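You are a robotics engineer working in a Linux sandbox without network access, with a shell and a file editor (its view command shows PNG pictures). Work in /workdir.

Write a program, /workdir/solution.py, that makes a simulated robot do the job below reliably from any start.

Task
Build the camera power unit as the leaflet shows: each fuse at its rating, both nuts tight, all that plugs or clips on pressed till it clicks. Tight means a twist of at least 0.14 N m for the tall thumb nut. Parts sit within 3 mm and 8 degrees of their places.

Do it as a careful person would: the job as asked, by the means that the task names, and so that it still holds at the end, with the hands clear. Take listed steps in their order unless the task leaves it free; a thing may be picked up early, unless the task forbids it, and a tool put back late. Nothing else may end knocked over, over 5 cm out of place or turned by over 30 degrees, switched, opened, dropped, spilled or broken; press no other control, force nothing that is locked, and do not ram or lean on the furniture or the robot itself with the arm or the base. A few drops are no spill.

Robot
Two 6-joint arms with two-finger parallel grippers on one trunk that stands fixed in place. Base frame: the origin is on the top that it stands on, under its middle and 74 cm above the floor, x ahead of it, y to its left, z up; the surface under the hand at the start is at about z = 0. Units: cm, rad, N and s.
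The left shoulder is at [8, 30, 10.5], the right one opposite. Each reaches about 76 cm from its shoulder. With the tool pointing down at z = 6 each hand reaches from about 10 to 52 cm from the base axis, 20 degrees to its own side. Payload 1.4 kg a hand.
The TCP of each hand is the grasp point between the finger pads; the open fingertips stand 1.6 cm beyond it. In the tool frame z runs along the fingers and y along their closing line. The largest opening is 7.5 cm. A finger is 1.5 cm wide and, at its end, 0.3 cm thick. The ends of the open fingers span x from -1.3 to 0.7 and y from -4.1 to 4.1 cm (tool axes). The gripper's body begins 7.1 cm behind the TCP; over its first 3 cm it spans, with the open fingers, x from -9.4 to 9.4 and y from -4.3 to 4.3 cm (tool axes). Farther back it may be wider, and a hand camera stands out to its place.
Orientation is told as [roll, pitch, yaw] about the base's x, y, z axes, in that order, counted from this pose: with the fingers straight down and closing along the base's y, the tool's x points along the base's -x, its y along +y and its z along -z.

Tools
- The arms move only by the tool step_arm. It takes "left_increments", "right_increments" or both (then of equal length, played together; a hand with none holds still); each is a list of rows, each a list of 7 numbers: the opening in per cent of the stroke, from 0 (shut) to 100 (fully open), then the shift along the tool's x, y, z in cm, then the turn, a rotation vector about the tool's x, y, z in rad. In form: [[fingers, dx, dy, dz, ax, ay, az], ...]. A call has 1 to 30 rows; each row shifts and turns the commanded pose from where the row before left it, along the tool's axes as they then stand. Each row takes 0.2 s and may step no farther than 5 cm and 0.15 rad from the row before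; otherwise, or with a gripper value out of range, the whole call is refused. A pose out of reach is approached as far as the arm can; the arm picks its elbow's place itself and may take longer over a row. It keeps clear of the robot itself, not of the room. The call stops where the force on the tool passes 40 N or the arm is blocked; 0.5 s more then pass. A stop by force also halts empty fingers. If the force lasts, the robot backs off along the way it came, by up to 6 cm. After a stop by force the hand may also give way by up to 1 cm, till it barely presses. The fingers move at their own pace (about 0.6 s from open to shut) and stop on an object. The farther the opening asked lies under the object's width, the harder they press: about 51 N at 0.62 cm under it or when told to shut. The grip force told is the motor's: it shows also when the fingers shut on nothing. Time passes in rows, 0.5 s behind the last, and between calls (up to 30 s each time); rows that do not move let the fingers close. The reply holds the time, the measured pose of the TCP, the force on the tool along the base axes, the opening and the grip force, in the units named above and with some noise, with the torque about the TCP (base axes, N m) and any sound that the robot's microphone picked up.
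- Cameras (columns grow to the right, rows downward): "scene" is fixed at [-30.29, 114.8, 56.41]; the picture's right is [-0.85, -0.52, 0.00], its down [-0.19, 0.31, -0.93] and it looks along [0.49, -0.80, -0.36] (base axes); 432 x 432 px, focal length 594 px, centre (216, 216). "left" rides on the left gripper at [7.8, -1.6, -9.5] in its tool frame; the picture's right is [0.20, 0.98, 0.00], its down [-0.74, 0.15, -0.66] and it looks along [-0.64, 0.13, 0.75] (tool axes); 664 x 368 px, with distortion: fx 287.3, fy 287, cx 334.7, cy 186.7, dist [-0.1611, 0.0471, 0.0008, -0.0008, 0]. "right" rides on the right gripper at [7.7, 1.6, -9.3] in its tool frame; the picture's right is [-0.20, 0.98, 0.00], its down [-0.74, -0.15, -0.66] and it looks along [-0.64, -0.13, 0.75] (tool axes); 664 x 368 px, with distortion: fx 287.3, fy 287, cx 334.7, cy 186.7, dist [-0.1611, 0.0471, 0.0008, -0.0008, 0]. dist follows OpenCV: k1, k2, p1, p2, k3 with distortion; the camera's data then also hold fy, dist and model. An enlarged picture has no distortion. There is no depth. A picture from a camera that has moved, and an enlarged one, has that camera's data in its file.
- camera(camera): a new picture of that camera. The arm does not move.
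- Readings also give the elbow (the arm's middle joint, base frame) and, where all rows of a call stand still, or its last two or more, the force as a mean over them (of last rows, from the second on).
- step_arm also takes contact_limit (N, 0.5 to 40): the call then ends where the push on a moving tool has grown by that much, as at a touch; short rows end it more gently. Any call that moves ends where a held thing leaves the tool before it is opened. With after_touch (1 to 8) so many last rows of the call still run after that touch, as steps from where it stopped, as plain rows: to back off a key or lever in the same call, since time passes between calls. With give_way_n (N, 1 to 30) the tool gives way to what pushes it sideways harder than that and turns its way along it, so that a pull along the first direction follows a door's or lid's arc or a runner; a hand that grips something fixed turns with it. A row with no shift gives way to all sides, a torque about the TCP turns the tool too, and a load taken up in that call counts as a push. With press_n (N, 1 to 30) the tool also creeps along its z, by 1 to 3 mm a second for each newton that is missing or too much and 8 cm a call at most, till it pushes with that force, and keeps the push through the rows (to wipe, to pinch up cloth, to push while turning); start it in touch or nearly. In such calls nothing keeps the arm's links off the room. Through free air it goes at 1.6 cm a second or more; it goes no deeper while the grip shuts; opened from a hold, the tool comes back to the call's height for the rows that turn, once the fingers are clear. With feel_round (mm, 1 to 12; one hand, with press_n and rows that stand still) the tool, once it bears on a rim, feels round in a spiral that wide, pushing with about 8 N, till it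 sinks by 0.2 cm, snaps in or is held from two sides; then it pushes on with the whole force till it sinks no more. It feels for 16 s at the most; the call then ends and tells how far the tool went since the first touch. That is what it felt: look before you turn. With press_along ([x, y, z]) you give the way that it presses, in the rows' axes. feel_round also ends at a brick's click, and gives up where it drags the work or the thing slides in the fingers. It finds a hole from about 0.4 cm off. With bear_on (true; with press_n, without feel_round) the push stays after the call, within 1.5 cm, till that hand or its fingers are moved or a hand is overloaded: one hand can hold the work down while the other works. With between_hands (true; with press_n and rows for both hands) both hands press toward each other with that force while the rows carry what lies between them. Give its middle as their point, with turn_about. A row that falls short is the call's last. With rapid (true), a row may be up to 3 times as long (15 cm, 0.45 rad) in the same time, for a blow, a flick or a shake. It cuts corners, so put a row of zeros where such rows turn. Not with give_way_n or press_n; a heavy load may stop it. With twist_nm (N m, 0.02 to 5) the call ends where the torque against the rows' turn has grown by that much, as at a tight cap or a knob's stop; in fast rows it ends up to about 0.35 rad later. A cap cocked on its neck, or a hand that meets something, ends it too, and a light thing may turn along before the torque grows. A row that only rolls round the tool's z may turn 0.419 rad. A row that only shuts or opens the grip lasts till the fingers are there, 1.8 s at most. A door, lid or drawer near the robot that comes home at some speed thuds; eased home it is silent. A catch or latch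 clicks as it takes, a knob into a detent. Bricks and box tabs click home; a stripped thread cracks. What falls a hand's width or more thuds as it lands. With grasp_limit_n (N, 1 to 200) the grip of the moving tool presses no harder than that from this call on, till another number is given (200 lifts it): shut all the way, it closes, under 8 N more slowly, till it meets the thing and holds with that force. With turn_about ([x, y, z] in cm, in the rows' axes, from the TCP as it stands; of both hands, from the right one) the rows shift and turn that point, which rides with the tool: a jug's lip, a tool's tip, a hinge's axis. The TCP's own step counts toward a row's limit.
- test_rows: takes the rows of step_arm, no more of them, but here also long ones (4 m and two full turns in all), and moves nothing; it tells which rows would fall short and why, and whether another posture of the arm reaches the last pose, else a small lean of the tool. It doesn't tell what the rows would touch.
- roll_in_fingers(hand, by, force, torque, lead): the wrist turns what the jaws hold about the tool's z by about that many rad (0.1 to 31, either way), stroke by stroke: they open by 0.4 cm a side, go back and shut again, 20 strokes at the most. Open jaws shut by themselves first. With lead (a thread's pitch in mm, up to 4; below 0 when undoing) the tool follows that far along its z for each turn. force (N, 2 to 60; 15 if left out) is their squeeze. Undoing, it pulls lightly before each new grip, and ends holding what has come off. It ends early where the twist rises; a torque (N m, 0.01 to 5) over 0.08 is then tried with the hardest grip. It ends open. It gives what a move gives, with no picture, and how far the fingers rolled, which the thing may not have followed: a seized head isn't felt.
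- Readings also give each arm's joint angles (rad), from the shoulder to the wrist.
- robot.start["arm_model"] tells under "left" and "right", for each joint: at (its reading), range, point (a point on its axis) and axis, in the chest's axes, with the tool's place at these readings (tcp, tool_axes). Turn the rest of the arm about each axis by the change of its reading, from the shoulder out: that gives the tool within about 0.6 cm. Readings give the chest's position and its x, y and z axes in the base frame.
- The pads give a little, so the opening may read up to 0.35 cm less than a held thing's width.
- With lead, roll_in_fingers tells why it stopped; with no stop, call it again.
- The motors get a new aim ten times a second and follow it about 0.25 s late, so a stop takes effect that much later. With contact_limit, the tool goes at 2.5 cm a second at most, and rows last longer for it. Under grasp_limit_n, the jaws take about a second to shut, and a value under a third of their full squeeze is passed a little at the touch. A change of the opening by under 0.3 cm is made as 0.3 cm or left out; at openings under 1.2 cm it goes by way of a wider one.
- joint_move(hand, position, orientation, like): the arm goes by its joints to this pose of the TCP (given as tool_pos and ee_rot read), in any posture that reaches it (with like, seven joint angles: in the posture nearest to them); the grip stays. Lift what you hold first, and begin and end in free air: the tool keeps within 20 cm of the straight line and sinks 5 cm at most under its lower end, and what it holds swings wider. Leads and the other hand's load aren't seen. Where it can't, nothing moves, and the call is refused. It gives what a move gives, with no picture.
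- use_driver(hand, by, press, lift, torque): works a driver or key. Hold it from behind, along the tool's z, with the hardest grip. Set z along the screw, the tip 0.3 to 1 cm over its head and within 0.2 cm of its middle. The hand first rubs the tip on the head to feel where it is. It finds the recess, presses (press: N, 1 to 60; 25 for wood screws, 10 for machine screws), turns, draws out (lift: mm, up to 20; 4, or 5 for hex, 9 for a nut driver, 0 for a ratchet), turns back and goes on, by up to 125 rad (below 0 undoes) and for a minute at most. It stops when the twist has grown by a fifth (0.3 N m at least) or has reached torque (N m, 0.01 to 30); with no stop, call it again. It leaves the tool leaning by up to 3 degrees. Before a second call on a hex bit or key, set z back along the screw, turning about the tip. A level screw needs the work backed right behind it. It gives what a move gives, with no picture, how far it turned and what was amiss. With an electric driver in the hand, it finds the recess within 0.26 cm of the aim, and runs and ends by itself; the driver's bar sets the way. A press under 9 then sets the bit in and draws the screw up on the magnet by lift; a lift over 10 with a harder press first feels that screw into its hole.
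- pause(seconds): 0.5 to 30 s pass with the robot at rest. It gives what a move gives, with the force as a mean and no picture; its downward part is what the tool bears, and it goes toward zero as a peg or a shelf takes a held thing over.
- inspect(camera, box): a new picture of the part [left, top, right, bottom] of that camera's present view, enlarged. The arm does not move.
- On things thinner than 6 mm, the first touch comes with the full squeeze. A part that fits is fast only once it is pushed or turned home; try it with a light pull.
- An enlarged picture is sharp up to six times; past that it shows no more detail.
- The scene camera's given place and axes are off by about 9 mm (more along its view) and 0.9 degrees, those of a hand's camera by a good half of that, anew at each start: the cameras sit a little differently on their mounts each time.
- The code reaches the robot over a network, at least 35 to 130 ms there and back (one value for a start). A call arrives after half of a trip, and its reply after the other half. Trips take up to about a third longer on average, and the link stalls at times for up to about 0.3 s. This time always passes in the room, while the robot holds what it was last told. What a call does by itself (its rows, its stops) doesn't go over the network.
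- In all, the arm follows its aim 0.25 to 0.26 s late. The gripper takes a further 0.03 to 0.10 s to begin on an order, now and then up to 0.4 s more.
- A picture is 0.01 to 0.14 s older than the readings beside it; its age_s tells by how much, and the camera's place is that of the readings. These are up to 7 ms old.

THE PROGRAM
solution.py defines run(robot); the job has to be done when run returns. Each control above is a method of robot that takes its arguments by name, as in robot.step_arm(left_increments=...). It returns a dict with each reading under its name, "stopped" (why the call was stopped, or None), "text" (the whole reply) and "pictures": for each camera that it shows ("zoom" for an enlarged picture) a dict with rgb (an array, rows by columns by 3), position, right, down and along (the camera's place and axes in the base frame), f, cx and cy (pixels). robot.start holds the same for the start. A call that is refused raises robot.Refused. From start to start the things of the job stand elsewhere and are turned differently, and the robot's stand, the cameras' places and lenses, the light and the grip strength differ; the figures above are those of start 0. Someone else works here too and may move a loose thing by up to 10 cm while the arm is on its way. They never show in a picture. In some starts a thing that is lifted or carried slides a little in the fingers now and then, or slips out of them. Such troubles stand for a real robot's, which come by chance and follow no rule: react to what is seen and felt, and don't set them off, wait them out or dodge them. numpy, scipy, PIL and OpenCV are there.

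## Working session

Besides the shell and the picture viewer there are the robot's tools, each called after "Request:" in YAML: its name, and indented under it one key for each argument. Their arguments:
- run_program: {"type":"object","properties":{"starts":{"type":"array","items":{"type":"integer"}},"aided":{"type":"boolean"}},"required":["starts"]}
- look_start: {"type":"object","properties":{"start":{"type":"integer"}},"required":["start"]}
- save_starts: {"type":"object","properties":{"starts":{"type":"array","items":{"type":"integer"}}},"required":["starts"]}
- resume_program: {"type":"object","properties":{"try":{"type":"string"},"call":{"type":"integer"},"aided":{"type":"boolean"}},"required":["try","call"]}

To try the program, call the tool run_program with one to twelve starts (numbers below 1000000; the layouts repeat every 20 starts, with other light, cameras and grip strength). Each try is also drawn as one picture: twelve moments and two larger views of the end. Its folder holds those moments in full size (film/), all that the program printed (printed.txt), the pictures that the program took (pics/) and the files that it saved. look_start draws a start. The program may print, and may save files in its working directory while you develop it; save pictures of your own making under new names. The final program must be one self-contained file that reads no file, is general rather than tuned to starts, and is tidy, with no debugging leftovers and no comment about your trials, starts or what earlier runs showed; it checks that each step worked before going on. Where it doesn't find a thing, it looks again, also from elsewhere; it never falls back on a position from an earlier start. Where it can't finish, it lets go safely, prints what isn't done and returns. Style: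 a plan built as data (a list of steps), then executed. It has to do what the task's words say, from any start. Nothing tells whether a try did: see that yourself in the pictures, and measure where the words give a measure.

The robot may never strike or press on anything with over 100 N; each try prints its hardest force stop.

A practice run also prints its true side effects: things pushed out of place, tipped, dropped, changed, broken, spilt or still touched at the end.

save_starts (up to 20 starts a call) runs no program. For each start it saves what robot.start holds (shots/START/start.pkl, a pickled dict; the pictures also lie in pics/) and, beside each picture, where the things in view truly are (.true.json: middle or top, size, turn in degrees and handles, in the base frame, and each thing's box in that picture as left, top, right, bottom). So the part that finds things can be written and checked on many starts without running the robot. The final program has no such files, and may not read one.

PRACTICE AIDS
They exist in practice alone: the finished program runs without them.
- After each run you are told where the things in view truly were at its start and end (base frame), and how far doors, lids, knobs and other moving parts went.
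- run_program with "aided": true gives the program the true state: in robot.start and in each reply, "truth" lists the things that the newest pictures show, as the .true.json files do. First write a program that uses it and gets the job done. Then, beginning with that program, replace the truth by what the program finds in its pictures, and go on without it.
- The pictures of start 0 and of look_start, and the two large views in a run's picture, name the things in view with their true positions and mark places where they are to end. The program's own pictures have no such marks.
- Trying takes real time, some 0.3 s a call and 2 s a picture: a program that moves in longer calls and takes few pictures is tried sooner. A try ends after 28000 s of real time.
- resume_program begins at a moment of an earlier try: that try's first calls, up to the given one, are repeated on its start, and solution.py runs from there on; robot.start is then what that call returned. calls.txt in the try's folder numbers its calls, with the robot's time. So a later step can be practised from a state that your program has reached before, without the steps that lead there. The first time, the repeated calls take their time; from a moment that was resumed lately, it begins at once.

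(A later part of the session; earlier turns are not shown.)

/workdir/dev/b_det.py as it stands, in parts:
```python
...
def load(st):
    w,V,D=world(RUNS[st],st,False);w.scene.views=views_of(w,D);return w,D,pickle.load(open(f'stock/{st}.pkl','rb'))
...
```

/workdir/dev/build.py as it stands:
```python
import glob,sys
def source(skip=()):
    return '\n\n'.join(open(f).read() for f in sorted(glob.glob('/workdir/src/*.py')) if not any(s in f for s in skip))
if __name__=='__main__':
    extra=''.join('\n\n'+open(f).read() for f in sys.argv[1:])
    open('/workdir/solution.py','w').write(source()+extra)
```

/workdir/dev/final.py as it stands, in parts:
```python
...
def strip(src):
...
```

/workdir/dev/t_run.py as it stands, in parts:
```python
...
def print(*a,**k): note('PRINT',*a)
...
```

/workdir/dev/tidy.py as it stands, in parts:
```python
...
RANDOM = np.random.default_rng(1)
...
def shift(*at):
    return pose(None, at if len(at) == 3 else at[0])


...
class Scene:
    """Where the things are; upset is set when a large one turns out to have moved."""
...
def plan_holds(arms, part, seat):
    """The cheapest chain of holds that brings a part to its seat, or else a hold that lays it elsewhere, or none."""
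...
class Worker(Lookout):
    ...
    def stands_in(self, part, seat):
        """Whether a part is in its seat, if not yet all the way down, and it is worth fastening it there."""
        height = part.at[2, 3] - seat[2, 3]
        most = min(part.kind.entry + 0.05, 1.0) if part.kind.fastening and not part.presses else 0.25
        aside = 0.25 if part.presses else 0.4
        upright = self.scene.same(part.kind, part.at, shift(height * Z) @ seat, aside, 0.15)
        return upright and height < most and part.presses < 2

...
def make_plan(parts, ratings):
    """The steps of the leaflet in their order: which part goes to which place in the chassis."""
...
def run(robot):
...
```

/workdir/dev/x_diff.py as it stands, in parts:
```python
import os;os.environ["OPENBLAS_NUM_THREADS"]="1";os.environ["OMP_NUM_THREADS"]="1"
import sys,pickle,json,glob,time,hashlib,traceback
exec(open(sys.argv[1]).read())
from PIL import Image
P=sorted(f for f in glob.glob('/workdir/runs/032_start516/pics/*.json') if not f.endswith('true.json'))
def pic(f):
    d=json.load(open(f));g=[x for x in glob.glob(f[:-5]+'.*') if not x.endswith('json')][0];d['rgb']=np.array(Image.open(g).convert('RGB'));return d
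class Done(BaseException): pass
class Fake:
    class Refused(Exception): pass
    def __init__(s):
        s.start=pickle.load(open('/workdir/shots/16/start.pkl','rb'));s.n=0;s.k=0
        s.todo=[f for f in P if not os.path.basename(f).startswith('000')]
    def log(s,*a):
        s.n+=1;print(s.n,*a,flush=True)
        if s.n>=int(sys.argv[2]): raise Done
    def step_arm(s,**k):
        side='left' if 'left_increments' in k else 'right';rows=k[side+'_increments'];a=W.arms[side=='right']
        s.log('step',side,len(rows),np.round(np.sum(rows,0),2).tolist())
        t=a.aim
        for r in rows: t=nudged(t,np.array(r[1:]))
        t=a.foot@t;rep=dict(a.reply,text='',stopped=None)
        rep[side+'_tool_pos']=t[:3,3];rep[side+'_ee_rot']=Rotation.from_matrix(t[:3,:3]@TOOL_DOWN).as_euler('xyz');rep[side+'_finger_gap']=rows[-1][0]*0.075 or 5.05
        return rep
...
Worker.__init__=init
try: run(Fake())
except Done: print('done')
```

```bash
cd /workdir/dev; sed -n '40,50p' d0.txt | cut -c1-100; python3 - <<'E'
import ast,difflib
a,b=(ast.unparse(ast.parse(open(f).read())).split('\n') for f in('tidy0.py','tidy.py'))
d=[l for l in difflib.unified_diff(a,b,n=0,lineterm='') if not l.startswith('@@') and '"""' not in l]
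i=[k for k,l in enumerate(d) if 'class' in l or 'pieces = [Piece' in l][0]
print('\n'.join(l[:1]+' '+l[1:].strip()[:230] for l in d[i:i+75]))
E
```

```text
40 step left 7 [700.0, -0.14, 8.8, 3.32, 0.2, 0.43, 0.03]
41 pic left 051_left.json
42 step left 30 [3000.0, -4.52, 12.88, 3.15, -1.24, -0.03, 3.29]
43 step left 13 [1300.0, -5.94, 9.82, -7.06, -0.29, 0.43, 1.32]
44 pic left 054_left.json
45 step left 30 [3000.0, -12.29, -11.12, 3.3, 0.69, -0.25, -3.84]
46 step left 8 [800.0, -2.13, -7.05, -1.73, 0.06, 0.19, -0.76]
47 pic left 056_left.json
48 step left 30 [3000.0, -17.44, 25.39, -21.91, 0.09, -0.7, 2.86]
49 step left 13 [1300.0, -4.55, 1.6, 10.06, 0.37, -0.04, 1.25]
50 pic left 059_left.json
+ pieces = [Piece(apply(at, p.corners), p.colour, p.solid, p.rounding) for p in CHASSIS.pieces]
+ self.bench = Body(pieces + BOARD.pieces)
- return max((fit([view], body, at, spread_of(at, (wide, wide, 0.1), (0.004, 0.004, wide / 16)), [other, *around], 500) for wide in (0.25, 0.8)), key=lambda f: f.support)
+ spreads = [spread_of(at, (wide, wide, 0.1), (0.004, 0.004, wide / 16)) for wide in (0.25, 0.8)]
+ return best_fit((fit([view], body, at, spread, [other, *around], 500) for spread in spreads))
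- if not all((f.support > 0.33 and f.count > 150 and (np.diag(f.spread)[:2].max() < 0.04 ** 2) for f in (chassis, board))) or norm(step * (1, 1, 1, 0, 0, 10)) < 0.3:
+ sure = all((f.support > 0.33 and f.count > 150 and (np.diag(f.spread)[:2].max() < 0.04 ** 2) for f in (chassis, board)))
+ if not sure or norm(step * (1, 1, 1, 0, 0, 10)) < 0.3:
- merit -= 0.08 * (kind.lean(at) > 0.17) + 0.15 * np.clip(abs(self.hovering(part, at, relief)) - 0.3, 0, 2)
+ merit -= 0.08 * (kind.lean(at) > 0.17)
+ merit -= 0.15 * np.clip(abs(self.hovering(part, at, relief)) - 0.3, 0, 2)
- return (np.mean(merits) - 0.6 * (self.other_colour(part, at, views) or self.walled_off(apply(at, part.body.middle))), found.at)
+ unlikely = self.other_colour(part, at, views) or self.walled_off(apply(at, part.body.middle))
+ return (np.mean(merits) - 0.6 * unlikely, found.at)
- votes = np.clip((brightness - np.median(brightness[shown])) / 0.35 - 1, -1, 1) * np.sign((mine - twins).sum(1))
+ votes = np.clip((brightness - np.median(brightness[shown])) / 0.35 - 1, -1, 1)
+ votes *= np.sign((mine - twins).sum(1))
- points = apply(at, np.stack(np.meshgrid(np.linspace(-0.9, 0.9, 19), np.linspace(-5.7, 5.7, 20), [0.0]), -1)[:, :, 0])
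+ grid = np.meshgrid(np.linspace(-0.9, 0.9, 19), np.linspace(-5.7, 5.7, 20), [0.0])
+ points = apply(at, np.stack(grid, -1)[:, :, 0])
- shown = cast(self.ground + self.solids(part) + view.own, view.eye, unit(sight))[0] > np.linalg.norm(sight, axis=1)
+ reach = cast(self.ground + self.solids(part) + view.own, view.eye, unit(sight))[0]
+ shown = reach > np.linalg.norm(sight, axis=1)
- pixels = view.project(apply(part.at, 0.7 * part.kind.points[::len(part.kind.points) // 40 + 1] + 0.3 * part.body.middle))
+ points = part.kind.points[::len(part.kind.points) // 40 + 1]
+ pixels = view.project(apply(part.at, 0.7 * points + 0.3 * part.body.middle))
- _, normal, paint, which = cast([(part.body, part.at), *self.ground, *self.scenery, *self.solids(part), *others], view.eye, rays)
+ solids = [(part.body, part.at), *self.ground, *self.scenery, *self.solids(part), *others]
+ _, normal, paint, which = cast(solids, view.eye, rays)
- gone = paint_likeness(seen, bare, 0.3) * (likeness(seen, shaded(bare, up)) > likeness(seen, shaded(paint, normal)) + 0.15)
+ barer = likeness(seen, shaded(bare, up)) > likeness(seen, shaded(paint, normal)) + 0.15
+ gone = paint_likeness(seen, bare, 0.3) * barer
- return part.kind is not max(FUSES.values(), key=lambda kind: paint_likeness(seen, kind.paint).mean() * (np.ptp(kind.paint) + 30))
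+ merits = {kind: paint_likeness(seen, kind.paint).mean() * (np.ptp(kind.paint) + 30) for kind in FUSES.values()}
+ return part.kind is not max(merits, key=merits.get)
- return turns.max() > 1 + 2 * math.cos(slack) and norm(apply(a, kind.body.middle) - apply(b, kind.body.middle)) < along
+ apart = norm(apply(a, kind.body.middle) - apply(b, kind.body.middle))
+ return turns.max() > 1 + 2 * math.cos(slack) and apart < along
- change = np.linalg.norm(cv2.morphologyEx(seen, cv2.MORPH_GRADIENT, np.ones((3, 3))), axis=2) / (30 + np.linalg.norm(seen, axis=2))
+ change = np.linalg.norm(cv2.morphologyEx(seen, cv2.MORPH_GRADIENT, np.ones((3, 3))), axis=2)
+ change = change / (30 + np.linalg.norm(seen, axis=2))
- return (self.fixed.height(places) > 8) | (places[..., 0] > BOARD.high[0]) & (np.abs(places[..., 1]) < LEAFLET_WIDTH / 2)
+ behind = (places[..., 0] > BOARD.high[0]) & (np.abs(places[..., 1]) < LEAFLET_WIDTH / 2)
+ return (self.fixed.height(places) > 8) | behind
- within = (self.fixed.height(grid, 5) < self.bare.height(grid, 5) + 0.5) & ((((grid[..., :2] - (-4, 0)) / (27, 48)) ** 4).sum(2) < 1)
+ within = self.fixed.height(grid, 5) < self.bare.height(grid, 5) + 0.5
+ within &= (((grid[..., :2] - (-4, 0)) / (27, 48)) ** 4).sum(2) < 1
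- shown = shown & (grown(cast(self.solids(), view.eye, view.rays(pixels))[3].reshape(shown.shape) >= 0, 1) == 0)
+ known = cast(self.solids(), view.eye, view.rays(pixels))[3].reshape(shown.shape) >= 0
+ shown = shown & (grown(known, 1) == 0)
- shown = cv2.remap(np.uint8(shown), pixels, None, cv2.INTER_NEAREST) * (np.linalg.norm(grid - view.eye, axis=2) < 45)
- total += shown * cv2.remap(np.float32(paint_likeness(np.float32(seen), part.kind.paint) * odd) ** 0.5, pixels, None, cv2.INTER_LINEAR)
+ near = np.linalg.norm(grid - view.eye, axis=2) < 45
+ shown = cv2.remap(np.uint8(shown), pixels, None, cv2.INTER_NEAREST) * near
+ painted = np.float32(paint_likeness(np.float32(seen), part.kind.paint) * odd) ** 0.5
+ total += shown * cv2.remap(painted, pixels, None, cv2.INTER_LINEAR)
- scores = ((total / weight) ** 3).reshape(len(levels), *ground.shape) * within * (1 - 0.6 * self.remoteness(grid[:len(ground)]))
+ scores = ((total / weight) ** 3).reshape(len(levels), *ground.shape) * within
+ scores *= 1 - 0.6 * self.remoteness(grid[:len(ground)])
- places[1:1] = [place for place in (apply(at, part.body.middle) for at in self.vacant_holders(part) if at[0, 0] > 0) if sum((kind is part.kind and norm(place - other) < 0.6 for kind, other in self.mistaken)) < 2]
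+ holders = [apply(at, part.body.middle) for at in self.vacant_holders(part) if at[0, 0] > 0]
+ places[1:1] = [place for place in holders if sum((kind is part.kind and norm(place - other) < 0.6 for kind, other in self.mistaken)) < 2]
- merit -= 0.3 * (norm((middle - place)[:2]) > 0.5 + 0.65 * part.body.radius) + 0.15 * self.remoteness(middle)
+ merit -= 0.3 * (norm((middle - place)[:2]) > 0.5 + 0.65 * part.body.radius)
+ merit -= 0.15 * self.remoteness(middle)
+ HANDOVER_STAGES = ((0, 0, 0, 0), (1, 0, 0, 0), (1, 1.5, 0, 0), (1, 3.5, 0, 0), (0, 0, 0.6, 0), (0, 0, 0.6, 1.5), (0, 0, 0.6, 3.5))
- moments = np.vstack([some @ np.c_[PAD, (PAD ** 2).sum(1)] for some in np.array_split(touch, 40)]) / (touch.sum(1)[:, None] + 1e-06)
+ moments = np.vstack([some @ np.c_[PAD, (PAD ** 2).sum(1)] for some in np.array_split(touch, 40)])
+ moments /= touch.sum(1)[:, None] + 1e-06
- keep[i] = kind.body.clearance(carried(tools[i], hand_at_work).reshape(-1, 3), 0.3).reshape(len(i), -1).min(1) > 0.15
+ gaps = kind.body.clearance(carried(tools[i], hand_at_work).reshape(-1, 3), 0.3)
+ keep[i] = gaps.reshape(len(i), -1).min(1) > 0.15
- cost = 0.05 / spare + 1.5 * np.maximum(1.25 - q[fits, 2], 0) + 0.5 * (1 + tools[some, 2, 2]) + 1.5 * np.maximum(0.45 - steep[some], 0)
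+ cost = 0.05 / spare + 1.5 * np.maximum(1.25 - q[fits, 2], 0)
+ cost += 0.5 * (1 + tools[some, 2, 2]) + 1.5 * np.maximum(0.45 - steep[some], 0)
```

```bash
cd /workdir/dev; cat >> x_diff.py <<'E'
E
python3 - <<'E'
s=open('x_diff.py').read()
s=s.replace("try: run(Fake())","""_s=Scene.suspects
def sus(self,part,*a):
    r=_s(self,part,*a);print('sus',part.name,[round(float(m),5) for m,_ in r],RANDOM.bit_generator.state['state']['state']%9973);return r
Scene.suspects=sus
try: run(Fake())""").replace("print(s.n,*a,","print(s.n,RANDOM.bit_generator.state['state']['state']%9973,*a,")
open('x_diff.py','w').write(s)
E
(timeout 400 python3 x_diff.py tidy0.py 50 > d0.txt 2>&1 &  timeout 400 python3 x_diff.py tidy.py 50 > d1.txt 2>&1; wait); diff d0.txt d1.txt | cut -c1-120 | head -20
```

```text
45,46c45,46
< 45 5592 step left 30 [3000.0, -12.29, -11.12, 3.3, 0.69, -0.25, -3.84]
< 46 5592 step left 8 [800.0, -2.13, -7.05, -1.73, 0.06, 0.19, -0.76]
---
> 45 5592 step left 30 [3000.0, -11.76, -14.62, 1.75, 0.75, -0.24, -3.67]
> 46 5592 step left 5 [500.0, -0.71, -3.35, -1.25, 0.05, 0.09, -0.34]
48,49c48,49
< 48 4345 step left 30 [3000.0, -17.44, 25.39, -21.91, 0.09, -0.7, 2.86]
< 49 4345 step left 13 [1300.0, -4.55, 1.6, 10.06, 0.37, -0.04, 1.25]
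---
> 48 4345 step left 30 [3000.0, -14.12, 37.89, -22.07, 0.17, -0.83, 2.22]
> 49 4345 step left 15 [1500.0, -4.82, 1.63, 10.85, 0.4, -0.02, 1.38]
```

```bash
cd /workdir/dev; python3 - <<'E'
import ast,difflib
a,b=(ast.unparse(ast.parse(open(f).read())).split('\n') for f in('tidy0.py','tidy.py'))
d=[l for l in difflib.unified_diff(a,b,n=0,lineterm='') if not l.startswith('@@') and '"""' not in l]
i=[k for k,l in enumerate(d) if 'pieces = [Piece' in l][0]
print('\n'.join(l[:1]+' '+l[1:].strip()[:200] for l in d[2:i]))
E
grep -n "def route" -A27 tidy.py
```

```text
+ 
+ The job is a list of steps (make_plan), each a part and its place in the chassis; Worker.carry_out executes it.
+ The bench, the hands and the parts are known as coloured solids, which are fitted to the pictures of the hand cameras:
+ that tells where the arms truly are, how each part lies and how it sits in the fingers. A part is brought to its seat
+ by one or more holds, and counts as done when it has clicked, is tight or is seen to rest there.
- self.points, self.telltale, self.paint = (self.body.outline(0.4), telltale, np.array(paint or pieces[0].colour, float))
+ self.points, self.telltale = (self.body.outline(0.4), telltale)
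+ self.paint = np.array(paint or pieces[0].colour, float)
- self.points = points[keep] + body.rounding[self.edge, None] * (bulge - corner / (1 + body.bend[self.edge, None]))
+ inward = bulge - corner / (1 + body.bend[self.edge, None])
+ self.points = points[keep] + body.rounding[self.edge, None] * inward
- self.gradient = np.c_[self.across, -(self.across * p[:, :2]).sum(1) / p[:, 2]] * view.f / p[:, 2:] @ local[:3, :3]
+ slope = np.c_[self.across, -(self.across * p[:, :2]).sum(1) / p[:, 2]]
+ self.gradient = slope * view.f / p[:, 2:] @ local[:3, :3]
+ def best_fit(fits):
+ return max(fits, key=lambda found: found.support)
+ 
- hidden = (distance < norm(place - view.eye) - body.radius - reach) | ~view.holds(pixels.reshape(-1, 2)).reshape(which.shape)
+ hidden = distance < norm(place - view.eye) - body.radius - reach
+ hidden |= ~view.holds(pixels.reshape(-1, 2)).reshape(which.shape)
- return cv2.GaussianBlur(cv2.resize(canvas, None, None, LABEL_SCALE / 100, LABEL_SCALE / 100, cv2.INTER_AREA), (0, 0), 1)
+ canvas = cv2.resize(canvas, None, None, LABEL_SCALE / 100, LABEL_SCALE / 100, cv2.INTER_AREA)
+ return cv2.GaussianBlur(canvas, (0, 0), 1)
- true = backward(inv(nudged(self.foot, self.errors[:6])) @ tools @ (self.mount @ inv(self.wrist_to_camera(self.errors))))
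+ to_wrist = self.mount @ inv(self.wrist_to_camera(self.errors))
+ true = backward(inv(nudged(self.foot, self.errors[:6])) @ tools @ to_wrist)
+ DETOURS = ((0.2, 0, 1.1), (0.3, 0.06, 1.1), (0.4, 0.15, 1.1), (0.5, 0.3, 1.1), (0.6, 0.5, 1.1), (0.2, 0.03, 2), (0.4, 0.15, 2), (0.6, 0.5, 2), (0.3, 0.1, 4), (0.6, 0.5, 4))
- reply = getattr(self.robot, control)(**arguments)
+ try:
+ reply = getattr(self.robot, control)(**arguments)
+ except self.robot.Refused as refusal:
+ raise Trouble(f'a call was refused: {refusal}') from refusal
- clear &= np.linalg.norm(cameras[:, :3, 3] - camera[:3, 3], axis=1) + np.linalg.norm(joints[:, 4] - places[4], axis=1) > 8
+ away = np.linalg.norm(cameras[:, :3, 3] - camera[:3, 3], axis=1)
+ clear &= away + np.linalg.norm(joints[:, 4] - places[4], axis=1) > 8
- clear &= (self.clear_of_itself(cameras, joints) | (ease < 3)) & relief.clear(links, -1) & (points[..., 2].min(1) > self.scene.unknown * (ease > 6))
+ clear &= (self.clear_of_itself(cameras, joints) | (ease < 3)) & relief.clear(links, -1)
+ clear &= points[..., 2].min(1) > self.scene.unknown * (ease > 6)
- for width, scatter, squeeze in ((0.2, 0, 1.1), (0.3, 0.06, 1.1), (0.4, 0.15, 1.1), (0.5, 0.3, 1.1), (0.6, 0.5, 1.1), (0.2, 0.03, 2), (0.4, 0.15, 2), (0.6, 0.5, 2), (0.3, 0.1, 4), (0.6, 0.5, 4)):
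+ for width, scatter, squeeze in DETOURS:
- for a, b in sorted(vias, key=lambda v: self.stride(start, v[0]) + self.stride(*v) + self.stride(v[1], goal)):
+ lengths = [self.stride(start, a) + self.stride(a, b) + self.stride(b, goal) for a, b in vias]
+ for a, b in vias[np.argsort(lengths)]:
- chain += list(between(chain[-1], aim, int(max(norm(step[:3]) / pace, norm(step[3:]) / min(0.08 + pace / 50, 0.148))) + 1))
+ count = int(max(norm(step[:3]) / pace, norm(step[3:]) / min(0.08 + pace / 50, 0.148))) + 1
+ chain += list(between(chain[-1], aim, count))
- try:
- self.take(self.ask('step_arm', **{self.side + '_increments': rows[first:first + 30]}, **options))
- except self.robot.Refused as refusal:
- self.aim = chain[first]
- raise Trouble(f'a move was refused: {refusal}') from refusal
+ self.aim = chain[first]
+ self.take(self.ask('step_arm', **{self.side + '_increments': rows[first:first + 30]}, **options))
- raise Trouble(f"the {self.side} arm was stopped on its way: {self.reply['stopped']}")
+ raise Trouble(f"the {self.side} arm was stopped on its way: {self.reply['stopped'] or 'out of reach'}")
- if not moved or (left < start and norm(apply(shift(left * way) @ target, self.point) - apply(self.tool, self.point)) > 0.8):
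+ off = norm(apply(shift(left * way) @ target, self.point) - apply(self.tool, self.point))
+ if not moved or (left < start and off > 0.8):
- _, normal, colour, which = cast([*self.scene.ground, (SCENERY, EYE), *self.scene.solids(), *view.own, *self.carried()], view.eye, view.rays(pixels))
+ solids = [*self.scene.ground, (SCENERY, EYE), *self.scene.solids(), *view.own, *self.carried()]
+ _, normal, colour, which = cast(solids, view.eye, view.rays(pixels))
- return max((fit([view], self.scene.bench, EYE, spread * share, around, 500) for share in (1, 0.3)), key=lambda f: f.support)
+ return best_fit((fit([view], self.scene.bench, EYE, spread * share, around, 500) for share in (1, 0.3)))
- found = max((fit([view], self.scene.bench, EYE, spread * share, around) for share in (1, 0.1)), key=lambda f: f.support)
+ found = best_fit((fit([view], self.scene.bench, EYE, spread * share, around) for share in (1, 0.1)))
- found = max((fit([view], body, EYE, spread) for _ in range(4)), key=lambda f: f.support)
+ found = best_fit((fit([view], body, EYE, spread) for _ in range(4)))
- self.at, self.last_seen, self.sure, self.doubted, self.seated, self.clicked = (None, None, False, False, False, False)
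+ self.at = self.last_seen = None
+ self.sure = self.doubted = self.seated = self.clicked = False
- self.bench = Body([Piece(apply(at, p.corners), p.colour, p.solid, p.rounding) for p in CHASSIS.pieces] + BOARD.pieces)
1188:    def route(self, goal, room):
1189-        """Postures that lead to the goal on straight, free lines; the margins shrink toward both ends."""
1190-        def free(q):
1191-            near = np.minimum(self.stride(q, start), self.stride(q, goal)) / squeeze
1192-            return self.free(q, room, np.digitize(near, (0.5, 1.2, 2, 3, 4.5, 7, 10)),
1193-                             np.clip(near / 4 - 0.5, 0, 2 / squeeze))
1194-
1195-        def open_way(a, b):
1196-            q = np.linspace(a, b, int(self.stride(a, b) / 1.2) + 3)
1197-            return free(q[np.minimum(self.stride(q, start), self.stride(q, goal)) > 0.5 * squeeze - 0.5]).all()
1198-
1199-        start, squeeze = np.clip(self.q, self.low + 0.03, self.high - 0.03), 1.1
1200-        if open_way(start, goal):
1201-            return [goal]
1202-        for width, scatter, squeeze in DETOURS:
1203-            lift = RANDOM.uniform(0, 1.5 * width, (40, 1, 1)) * (0, -1, 0, 0, 0, 0)
1204-            share = RANDOM.uniform(0, 0.5, (40, 2, 1)) ** 2 * np.array([[2], [-2]]) + [[0], [1]]
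1205-            vias = start + (goal - start) * share + lift + RANDOM.normal(0, scatter, (40, 1, 6))
1206-            vias = np.clip(vias, self.low + 0.05, self.high - 0.05)
1207-            vias = vias[free(vias.reshape(-1, 6)).reshape(-1, 2).all(1)]
1208-            lengths = [self.stride(start, a) + self.stride(a, b) + self.stride(b, goal) for a, b in vias]
1209-            for a, b in vias[np.argsort(lengths)]:
1210-                if open_way(start, a) and open_way(b, goal) and open_way(a, b):
1211-                    return [a, b, goal]
1212-        raise Trouble(f"no free way for the {self.side} arm")
1213-
1214-    # ---- moving
1215-
```

```bash
cd /workdir/dev; python3 - <<'E'
s=open('x_diff.py').read()
s=s.replace("t=a.aim\n","t=s.__dict__.get(side,a.aim)\n").replace("        t=a.foot@t;","        s.__dict__[side]=t;t=a.foot@t;")
open('x_diff.py','w').write(s)
open('x_plan.py','w').write('''import os;os.environ["OPENBLAS_NUM_THREADS"]="1"
import sys,pickle
exec(open(sys.argv[1]).read())
class Rb: pass
for run_,st in(('032',529),('032',516)):
    D=pickle.load(open(f'/workdir/runs/{run_}_start{st}/views.pkl','rb'))
    rb=Rb();rb.start=pickle.load(open(f'/workdir/shots/{st%20}/start.pkl','rb'))
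    w=Worker(rb);sc=w.scene;sc.unknown=0
    for a in w.arms: a.linkage.__dict__.update(D['link'][a.side])
    for p,at in zip(sc.parts,D['stock']): p.at=at
    for part,place in make_plan(sc.parts,[3,10,2,5])[:11]:
        if part.at is not None:
            h=plan_holds(w.arms,part,shift(place));print(part.name,[(x.arm.side,x.at[:3,3].round(2).tolist(),x.goal[:3,3].round(2).tolist(),x.sunk) for x in h],w.stands_in(part,shift(place)))
        part.at,part.seated=shift(place),True
''')
E
(timeout 400 python3 x_diff.py tidy0.py 150 > d0.txt 2>&1 &  timeout 400 python3 x_diff.py tidy.py 150 > d1.txt 2>&1; wait); wc -l d1.txt; diff d0.txt d1.txt | cut -c1-120 | head -8; tail -2 d1.txt | cut -c1-200
(timeout 400 python3 x_plan.py tidy0.py > p0.txt 2>&1 &  timeout 400 python3 x_plan.py tidy.py > p1.txt 2>&1; wait); diff p0.txt p1.txt | head -5; cut -c1-150 p1.txt | tail -22
```

```text
190 d1.txt
supply module: no free way for the right arm
Stopped: the supply module could not be brought to its place. Not done: fuse guard, battery, relay, terminal block, terminal block, terminal block, terminal block, thumb nut, thumb nut, supply module,
supply module [('left', [0.41, 0.0, 1.91], [-19.0, -2.0, 0.0], False), ('left', [0.21, 0.0, 3.84], [4.6, 5.7, 1.5], True)] False
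thumb nut [('left', [3.91, 0.0, -0.19], [-15.34, 0.96, 0.57], False), ('left', [1.74, 0.0, 3.41], [5.8, 10.8, 1.7], True)] False
thumb nut [('left', [-3.21, 0.0, 2.02], [-17.09, -4.0, 0.57], False), ('right', [1.74, 0.0, 3.41], [5.8, 0.6, 1.7], True)] False
relay [('right', [-2.26, 0.0, 3.33], [-1.0, -18.5, 1.58], True), ('right', [0.1, 0.0, 2.13], [-5.5, -3.8, 2.9], True)] False
buzzer [('right', [-0.23, 0.0, 1.03], [-12.57, -5.14, 19.17], None), ('left', [0.25, 0.0, 2.26], [-1.4, -3.8, 2.9], True)] False
tamper contact [('right', [0.32, 0.0, 1.44], [1.59, -19.24, 15.85], None), ('left', [0.71, 0.0, 2.62], [5.0, -4.0, 2.4], True)] False
3 A fuse [('left', [-0.62, 0.0, 1.51], [-18.72, -4.0, 0.28], False), ('left', [0.04, 0.0, 2.07], [-0.5, 23.0, 1.64], True), ('left', [0.08, 0.0, 1.98]
10 A fuse [('left', [0.08, 0.0, 1.98], [-2.0, 6.8, 3.3], True)] False
2 A fuse [('left', [0.08, 0.0, 1.98], [-2.0, 3.4, 3.3], True)] False
5 A fuse [('left', [-0.62, 0.0, 1.51], [-18.72, -4.0, 0.28], False), ('left', [0.04, 0.0, 2.07], [-0.5, 32.0, 1.64], True), ('left', [0.08, 0.0, 1.98]
fuse guard [('right', [0.0, 1.44, 1.99], [-11.49, -14.7, 12.67], None), ('left', [3.0, 0.0, 3.14], [-2.0, 5.1, 2.1], True)] False
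supply module [('left', [0.61, 0.0, 2.93], [4.6, 5.7, 1.5], True)] False
thumb nut [('left', [0.81, 0.0, 4.18], [5.8, 10.8, 1.7], True)] False
thumb nut [('left', [1.88, 0.0, 4.33], [5.8, 0.6, 1.7], True)] False
relay [('right', [1.01, 0.0, 0.78], [-12.64, -1.14, 17.3], None), ('left', [0.52, 0.0, 4.4], [-5.5, -3.8, 2.9], True)] False
buzzer [('right', [-0.25, 0.0, 1.36], [-1.4, -3.8, 2.9], True)] False
tamper contact [('right', [0.4, 0.0, 1.28], [-14.28, -2.59, 18.3], None), ('left', [0.58, 0.0, 2.86], [5.0, -4.0, 2.4], True)] False
3 A fuse [('left', [0.0, 0.0, 2.16], [-0.5, 18.5, 1.64], True), ('left', [0.08, 0.0, 1.98], [-2.0, 10.2, 3.3], True)] False
10 A fuse [('left', [0.08, 0.0, 1.98], [-2.0, 6.8, 3.3], True)] False
2 A fuse [('left', [0.04, 0.0, 2.07], [-0.5, 18.5, 1.64], True), ('left', [0.08, 0.0, 1.98], [-2.0, 3.4, 3.3], True)] False
5 A fuse [('left', [0.25, 0.28, 1.58], [-18.72, -1.0, 0.28], False), ('left', [0.04, 0.0, 2.07], [-0.5, 18.5, 1.64], True), ('left', [0.08, 0.0, 1.98]
fuse guard [('right', [0.19, 0.0, 1.97], [-19.0, -4.0, 0.0], False), ('left', [3.0, 0.0, 1.77], [-2.0, 5.1, 2.1], True)] False
```

```bash
cd /workdir/dev; python3 final.py; cp ../solution.py ../dev/final_v1.py; grep -n -i -E "\bdev\b|debug|note\(|keep\(|start [0-9]|run [0-9]|layout|trial|open\(|pickle|truth" ../solution.py | head
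```

```text
undefined set()
unused globals []
2774 lines; over 140: 0 over 120: 0
```

Request:
run_program:
  starts: [600,601,605,610,613,617]

```text
start 600: the program ran to its end; ended at 1900 s after 1332 calls; force stops 1, the hardest at 45 N; side effects: none; picture: runs/033_start600/film.png
truly, at the start (base frame, cm): supply module middle [46.3, 36.8, 2.3], turned 122.0 degrees; standby block battery middle [45.5, -12.0, 3.5], turned -90.0 degrees; purple blade fuse middle [36.0, 31.0, 1.9], turned -90.0 degrees; terminal block middle [20.1, 19.7, 0.6], turned -124.0 degrees; red blade fuse middle [32.3, 50.0, 0.3], turned -19.0 degrees; terminal block middle [24.3, 16.5, 1.2], turned -94.0 degrees; grey blade fuse middle [34.1, 24.6, 1.2], turned -95.0 degrees; terminal block middle [20.6, 32.9, 0.6], turned -81.0 degrees; orange blade fuse middle [33.4, 38.0, 1.2], turned 143.0 degrees; terminal block middle [30.0, 26.5, 2.2], turned -90.0 degrees; fuse guard middle [31.0, -14.4, 1.6], turned -90.0 degrees; plug-in relay middle [49.5, 3.3, 2.0], turned -52.0 degrees; round buzzer middle [42.8, -22.7, 1.9], turned 136.0 degrees; tall thumb nut middle [48.8, 21.6, 1.8], turned -82.0 degrees; tall thumb nut middle [43.0, 25.0, 2.9], turned -90.0 degrees; battery clip middle [53.2, -21.6, 2.0], turned 110.0 degrees
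truly, at the end (base frame, cm): supply module middle [41.1, 13.7, 2.9], turned -90.0 degrees; standby block battery middle [36.5, -1.3, 4.1], turned -90.0 degrees; terminal block middle [30.7, 14.8, 3.4], turned -90.0 degrees; terminal block middle [30.7, 11.4, 3.4], turned -90.0 degrees; terminal block middle [30.7, 18.2, 3.4], turned -90.0 degrees; terminal block middle [30.7, 8.0, 3.4], turned -90.0 degrees; fuse guard middle [34.5, 13.1, 3.6], turned 90.0 degrees; plug-in relay middle [31.0, 4.3, 4.3], turned -89.0 degrees; round buzzer middle [35.1, 4.2, 3.2], turned -147.0 degrees; tamper contact middle [41.5, 4.1, 2.9], turned -90.0 degrees; tall thumb nut middle [42.3, 18.9, 3.7], turned 72.0 degrees; tall thumb nut middle [42.3, 8.7, 3.7], turned -143.0 degrees; battery clip middle [36.5, -1.3, 4.9], turned -90.0 degrees; orange t-shirt middle [46.1, 56.9, 4.5], its own corners (two of the hem, then the upper outer ends) [[50.5, 66.8, 0.2], [48.5, 63.5, 0.1], [42.1, 66.5, 3.0], [43.6, 66.6, 0.4]], the middle of its top edge [43.9, 51.0, 7.8], 12% lying open
supply module: in place
thumb nut: in place
thumb nut: in place
relay: in place
buzzer: in place
tamper contact: in place
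3 A fuse: in place
10 A fuse: in place
2 A fuse: in place
5 A fuse: in place
fuse guard: in place
terminal block: in place
terminal block: in place
terminal block: in place
terminal block: in place
battery: in place
battery clip: in place

start 601: the program ran to its end; ended at 3986 s after 3076 calls; force stops 6, the hardest at 145 N; side effects: none; picture: runs/033_start601/film.png
truly, at the start (base frame, cm): supply module middle [46.9, 26.9, 2.3], turned 28.0 degrees; standby block battery middle [45.5, -22.0, 3.5], turned -90.0 degrees; purple blade fuse middle [26.7, 18.2, 1.2], turned 138.0 degrees; red blade fuse middle [38.2, 26.1, 1.2], turned 51.0 degrees; terminal block middle [17.0, 12.5, 0.6], turned -27.0 degrees; grey blade fuse middle [39.4, 15.0, 1.2], turned -23.0 degrees; terminal block middle [20.4, 3.7, 0.6], turned 69.0 degrees; orange blade fuse middle [26.1, 23.7, 1.2], turned -118.0 degrees; terminal block middle [32.4, 14.5, 1.5], turned 60.0 degrees; fuse guard middle [42.4, -36.1, 1.6], turned 107.0 degrees; plug-in relay middle [35.0, -24.1, 2.0], turned 177.0 degrees; round buzzer middle [29.4, -25.7, 1.9], turned -75.0 degrees; tamper contact middle [31.6, -41.5, 0.6], turned 26.0 degrees; tall thumb nut middle [47.4, 11.9, 1.8], turned 109.0 degrees; tall thumb nut middle [43.0, 15.0, 2.9], turned -90.0 degrees; battery clip middle [52.3, -38.2, 1.8], turned 142.0 degrees
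truly, at the end (base frame, cm): supply module middle [42.8, 1.6, 2.9], turned -95.0 degrees; standby block battery middle [36.9, -12.9, 4.1], turned -95.0 degrees; terminal block middle [32.2, 0.4, 3.4], turned -95.0 degrees; terminal block middle [31.9, -3.0, 3.4], turned -95.0 degrees; terminal block middle [32.5, 3.7, 3.4], turned -95.0 degrees; terminal block middle [32.9, 7.1, 3.4], turned -95.0 degrees; fuse guard middle [36.2, 1.7, 3.6], turned 84.0 degrees; plug-in relay middle [31.9, -6.8, 4.3], turned -95.0 degrees; round buzzer middle [35.9, -7.2, 3.2], turned -93.0 degrees; tamper contact middle [42.3, -8.0, 2.9], turned -96.0 degrees; tall thumb nut middle [43.5, -3.5, 3.7], turned -45.0 degrees; tall thumb nut middle [44.5, 6.6, 3.7], turned -161.0 degrees; battery clip middle [36.8, -12.9, 4.9], turned -95.0 degrees; orange t-shirt middle [46.1, 46.9, 4.6], its own corners (two of the hem, then the upper outer ends) [[50.5, 56.8, 0.2], [48.5, 53.5, 0.1], [42.1, 56.5, 3.0], [43.6, 56.6, 0.4]], the middle of its top edge [43.9, 41.0, 7.8], 12% lying open
supply module: something has been moved
supply module: it has slid in the fingers
supply module: the right hand met something
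supply module: it has slid in the fingers
supply module: it does not go in
supply module: it has slid in the fingers
supply module: it has slid in the fingers
supply module: it does not go in
supply module: it does not go in
supply module: it does not go in
supply module: something has been moved
supply module: the right hand met something
supply module: it does not go in
supply module: it does not go in
supply module: something has been moved
supply module: in place
thumb nut: in place
thumb nut: the left arm was stopped on its way: stopped in row 5 (left hand): the held thing left the tool; the commanded pose is now the measured one
thumb nut: in place
relay: in place
buzzer: in place
tamper contact: in place
3 A fuse: it does not click
3 A fuse: it has slid in the fingers
3 A fuse: in place
10 A fuse: in place
2 A fuse: in place
5 A fuse: in place
fuse guard: in place
terminal block: in place
terminal block: in place
terminal block: in place
terminal block: in place
battery: in place
battery clip: it does not lie where it was seen
battery clip: in place

start 605: the program ran to its end; ended at 2895 s after 1826 calls; force stops 0; side effects: none; picture: runs/033_start605/film.png
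truly, at the start (base frame, cm): supply module middle [44.5, 28.6, 2.3], turned -176.0 degrees; standby block battery middle [40.5, -22.0, 3.5], turned -90.0 degrees; purple blade fuse middle [28.5, 20.2, 1.2], turned -109.0 degrees; terminal block middle [23.7, 14.2, 1.5], turned 32.0 degrees; red blade fuse middle [28.1, 29.0, 1.2], turned 179.0 degrees; terminal block middle [22.5, 21.7, 1.5], turned -120.0 degrees; grey blade fuse middle [34.5, 17.1, 1.2], turned -41.0 degrees; terminal block middle [12.9, 11.9, 0.6], turned 69.0 degrees; orange blade fuse middle [29.3, 25.9, 1.2], turned 93.0 degrees; terminal block middle [42.4, -1.5, 1.5], turned 159.0 degrees; fuse guard middle [22.2, -32.7, 1.6], turned -115.0 degrees; plug-in relay middle [44.9, -10.3, 2.0], turned -174.0 degrees; round buzzer middle [30.2, -23.8, 1.9], turned 173.0 degrees; tamper contact middle [38.3, -37.5, 1.5], turned -84.0 degrees; tall thumb nut middle [42.8, 8.3, 1.8], turned -150.0 degrees; tall thumb nut middle [40.0, 17.6, 1.8], turned 140.0 degrees
truly, at the end (base frame, cm): supply module middle [36.0, 3.8, 2.9], turned -90.0 degrees; standby block battery middle [31.5, -11.4, 4.1], turned -89.0 degrees; terminal block middle [25.7, 4.8, 3.4], turned -89.0 degrees; terminal block middle [25.7, 8.2, 3.4], turned -90.0 degrees; terminal block middle [25.7, -2.0, 3.4], turned -90.0 degrees; terminal block middle [25.7, 1.4, 3.4], turned -90.0 degrees; fuse guard middle [29.5, 3.1, 3.6], turned -90.0 degrees; plug-in relay middle [26.0, -5.8, 4.3], turned -89.0 degrees; round buzzer middle [30.1, -5.8, 3.2], turned 63.0 degrees; tamper contact middle [36.5, -6.0, 2.9], turned -89.0 degrees; tall thumb nut middle [37.3, 8.8, 3.7], turned -176.0 degrees; tall thumb nut middle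 [37.3, -1.4, 3.7], turned 174.0 degrees; battery clip middle [31.5, -11.4, 4.9], turned -91.0 degrees; orange t-shirt middle [41.1, 46.9, 4.6], its own corners (two of the hem, then the upper outer ends) [[45.5, 56.8, 0.2], [43.5, 53.5, 0.1], [37.1, 56.5, 3.0], [38.6, 56.6, 0.4]], the middle of its top edge [38.9, 41.0, 7.8], 12% lying open
supply module: in place
thumb nut: in place
thumb nut: something has been moved
thumb nut: it does not lie where it was seen
thumb nut: in place
relay: something has been moved
relay: something has been moved
relay: in place
buzzer: it has slid in the fingers
buzzer: in place
tamper contact: the grip missed it
tamper contact: in place
3 A fuse: in place
10 A fuse: in place
2 A fuse: in place
5 A fuse: it has slid in the fingers
5 A fuse: the grip missed it
5 A fuse: in place
fuse guard: it is held the wrong way up
fuse guard: in place
terminal block: in place
terminal block: in place
terminal block: it does not lie where it was seen
terminal block: in place
terminal block: the left hand met something
terminal block: in place
battery: in place
battery clip: it does not lie where it was seen
battery clip: in place

start 610: the program ran to its end; ended at 1624 s after 1066 calls; force stops 0; side effects: none; picture: runs/033_start610/film.png
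truly, at the start (base frame, cm): supply module middle [45.1, 28.1, 2.3], turned 11.0 degrees; standby block battery middle [40.5, -22.0, 3.5], turned -90.0 degrees; purple blade fuse middle [31.0, 21.0, 1.9], turned -90.0 degrees; terminal block middle [14.3, 5.7, 0.6], turned 104.0 degrees; red blade fuse middle [28.4, 30.6, 1.2], turned -19.0 degrees; terminal block middle [6.6, 10.1, 0.6], turned -73.0 degrees; grey blade fuse middle [31.0, 16.5, 1.9], turned -90.0 degrees; terminal block middle [16.5, 12.3, 0.6], turned 136.0 degrees; orange blade fuse middle [28.7, 22.8, 1.2], turned 63.0 degrees; fuse guard middle [25.0, -24.2, 1.6], turned 1.0 degrees; plug-in relay middle [45.3, -7.9, 2.0], turned 79.0 degrees; round buzzer middle [36.1, -40.2, 1.0], turned -63.0 degrees; tamper contact middle [35.2, -28.1, 1.5], turned 89.0 degrees; tall thumb nut middle [44.0, 15.0, 2.9], turned -90.0 degrees; tall thumb nut middle [35.1, 16.8, 1.8], turned 110.0 degrees; battery clip middle [44.7, -37.9, 1.8], turned 68.0 degrees
truly, at the end (base frame, cm): supply module middle [36.0, 3.7, 2.9], turned -90.0 degrees; standby block battery middle [31.5, -11.3, 4.1], turned -90.0 degrees; terminal block middle [25.6, 4.8, 3.4], turned -90.0 degrees; terminal block middle [25.7, -2.0, 3.4], turned -90.0 degrees; terminal block middle [25.6, 1.4, 3.4], turned -90.0 degrees; fuse guard middle [29.4, 3.1, 3.6], turned 90.0 degrees; plug-in relay middle [26.0, -5.8, 4.3], turned -89.0 degrees; round buzzer middle [30.1, -5.8, 3.2], turned -50.0 degrees; tamper contact middle [36.5, -5.9, 2.9], turned -92.0 degrees; tall thumb nut middle [37.3, -1.3, 3.7], turned -145.0 degrees; tall thumb nut middle [37.2, 8.9, 3.7], turned 72.0 degrees; battery clip middle [31.5, -11.4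, 4.9], turned -91.0 degrees; orange t-shirt middle [41.1, 46.9, 4.6], its own corners (two of the hem, then the upper outer ends) [[45.5, 56.8, 0.2], [43.5, 53.5, 0.1], [37.1, 56.5, 3.0], [38.6, 56.6, 0.4]], the middle of its top edge [38.9, 41.0, 7.8], 12% lying open
supply module: in place
thumb nut: in place
thumb nut: in place
relay: in place
buzzer: in place
tamper contact: in place
3 A fuse: in place
10 A fuse: in place
2 A fuse: in place
5 A fuse: in place
fuse guard: in place
terminal block: in place
terminal block: in place
terminal block: in place
terminal block: in place
battery: in place
battery clip: in place

start 613: the program ran to its end; ended at 2547 s after 2043 calls; force stops 2, the hardest at 54 N; side effects: none; picture: runs/033_start613/film.png
truly, at the start (base frame, cm): supply module middle [50.4, 28.8, 2.3], turned -89.0 degrees; standby block battery middle [45.5, -22.0, 3.5], turned -90.0 degrees; purple blade fuse middle [26.4, 18.9, 1.2], turned -126.0 degrees; terminal block middle [13.4, 17.3, 0.6], turned -5.0 degrees; red blade fuse middle [33.5, 29.5, 1.2], turned 73.0 degrees; terminal block middle [33.5, 37.5, 0.6], turned 5.0 degrees; grey blade fuse middle [32.7, 15.2, 1.2], turned 78.0 degrees; terminal block middle [15.9, 12.8, 0.6], turned -172.0 degrees; orange blade fuse middle [36.0, 25.5, 1.9], turned -90.0 degrees; terminal block middle [50.6, 10.3, 1.5], turned 149.0 degrees; fuse guard middle [29.0, -27.5, 2.4], turned -90.0 degrees; plug-in relay middle [35.5, -20.5, 3.0], turned -90.0 degrees; round buzzer middle [44.0, -31.3, 1.9], turned 113.0 degrees; tamper contact middle [32.6, -36.1, 1.5], turned -87.0 degrees; tall thumb nut middle [49.0, 15.0, 2.9], turned -90.0 degrees; tall thumb nut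 middle [38.3, 16.3, 1.8], turned 66.0 degrees
truly, at the end (base frame, cm): supply module middle [41.2, 3.7, 2.9], turned -90.0 degrees; standby block battery middle [36.6, -11.5, 4.1], turned -90.0 degrees; terminal block middle [30.8, 1.3, 3.4], turned -89.0 degrees; terminal block middle [30.8, 4.7, 3.4], turned -90.0 degrees; terminal block middle [30.8, -2.1, 3.4], turned -90.0 degrees; terminal block middle [30.8, 8.1, 3.4], turned -90.0 degrees; fuse guard middle [34.6, 3.0, 3.6], turned 90.0 degrees; plug-in relay middle [31.1, -5.9, 4.3], turned -90.0 degrees; round buzzer middle [35.2, -5.9, 3.2], turned 97.0 degrees; tamper contact middle [41.6, -6.1, 2.9], turned -93.0 degrees; tall thumb nut middle [42.4, -1.5, 3.7], turned -147.0 degrees; tall thumb nut middle [42.4, 8.7, 3.7], turned 75.0 degrees; battery clip middle [36.6, -11.5, 4.9], turned -90.0 degrees; orange t-shirt middle [46.1, 46.9, 4.6], its own corners (two of the hem, then the upper outer ends) [[50.5, 56.8, 0.2], [48.5, 53.5, 0.1], [42.1, 56.5, 3.0], [43.6, 56.6, 0.4]], the middle of its top edge [43.9, 41.0, 7.8], 12% lying open
supply module: in place
thumb nut: in place
thumb nut: in place
relay: in place
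buzzer: in place
tamper contact: in place
3 A fuse: in place
10 A fuse: it has slid in the fingers
10 A fuse: it does not go in
10 A fuse: it does not go in
10 A fuse: in place
2 A fuse: in place
5 A fuse: it has slid in the fingers
5 A fuse: in place
fuse guard: in place
terminal block: in place
terminal block: in place
terminal block: in place
terminal block: in place
battery: in place
battery clip: in place

start 617: the program ran to its end; ended at 1704 s after 1176 calls; force stops 0; side effects: none; picture: runs/033_start617/film.png
truly, at the start (base frame, cm): supply module middle [41.5, 30.0, 2.3], turned -90.0 degrees; standby block battery middle [40.5, -17.0, 3.5], turned -90.0 degrees; purple blade fuse middle [31.0, 26.0, 1.9], turned -90.0 degrees; terminal block middle [20.7, 12.5, 1.5], turned 163.0 degrees; red blade fuse middle [31.0, 35.0, 1.9], turned -90.0 degrees; terminal block middle [12.6, 18.0, 0.6], turned 24.0 degrees; grey blade fuse middle [32.4, 19.7, 1.2], turned 50.0 degrees; orange blade fuse middle [31.0, 30.5, 1.9], turned -90.0 degrees; terminal block middle [43.5, -0.7, 1.5], turned -47.0 degrees; fuse guard middle [24.8, -29.2, 1.6], turned -82.0 degrees; plug-in relay middle [44.6, -7.3, 2.0], turned -100.0 degrees; round buzzer middle [35.9, -29.6, 1.9], turned 122.0 degrees; tamper contact middle [33.2, -39.3, 0.6], turned 109.0 degrees; tall thumb nut middle [45.2, 6.8, 1.8], turned -149.0 degrees; tall thumb nut middle [40.5, 21.5, 1.8], turned 29.0 degrees; battery clip middle [45.1, -27.8, 2.1], turned -91.0 degrees
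truly, at the end (base frame, cm): supply module middle [36.0, 8.7, 2.9], turned -90.0 degrees; standby block battery middle [31.5, -6.3, 4.1], turned -90.0 degrees; terminal block middle [25.7, 3.1, 3.4], turned -90.0 degrees; terminal block middle [25.7, 6.5, 3.4], turned -90.0 degrees; terminal block middle [25.6, 9.9, 3.4], turned -90.0 degrees; fuse guard middle [29.4, 8.2, 3.6], turned -90.0 degrees; plug-in relay middle [26.0, -0.8, 4.3], turned -90.0 degrees; round buzzer middle [30.1, -0.7, 3.2], turned 111.0 degrees; tamper contact middle [36.5, -0.9, 2.9], turned -91.0 degrees; tall thumb nut middle [37.3, 3.7, 3.7], turned 133.0 degrees; tall thumb nut middle [37.2, 13.9, 3.7], turned 66.0 degrees; battery clip middle [31.5, -6.3, 4.9], turned -90.0 degrees; orange t-shirt middle [41.1, 51.9, 4.6], its own corners (two of the hem, then the upper outer ends) [[45.5, 61.8, 0.2], [43.5, 58.5, 0.1], [37.1, 61.5, 3.0], [38.6, 61.6, 0.4]], the middle of its top edge [38.9, 46.0, 7.8], 12% lying open
supply module: in place
thumb nut: in place
thumb nut: in place
relay: in place
buzzer: in place
tamper contact: in place
3 A fuse: in place
10 A fuse: in place
2 A fuse: the left hand met something
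2 A fuse: in place
5 A fuse: in place
fuse guard: in place
terminal block: in place
terminal block: in place
terminal block: in place
terminal block: in place
battery: in place
battery clip: in place
```

```bash
cd /workdir
ls runs/033_start601; ls runs/033_start601/film; grep -n -v -E "^[0-9]+ [0-9.]+ s (step_arm|camera|inspect)$" runs/033_start601/calls.txt | head -20; ls runs/033_start601/pics | wc -l; ls runs/033_start601/pics | sed -n '200,210p'
```

```text
calls.txt
film
film.png
pics
printed.txt
solution.py
00_0s.png
01_78s.png
02_184s.png
03_363s.png
04_689s.png
05_1047s.png
06_1289s.png
07_1765s.png
08_2413s.png
09_3123s.png
10_3462s.png
11_3986s.png
2210
1141_zoom.png
1143_zoom.json
1143_zoom.png
1145_zoom.json
1145_zoom.png
1147_zoom.json
1147_zoom.png
1149_zoom.json
1149_zoom.png
1151_zoom.json
1151_zoom.png
```

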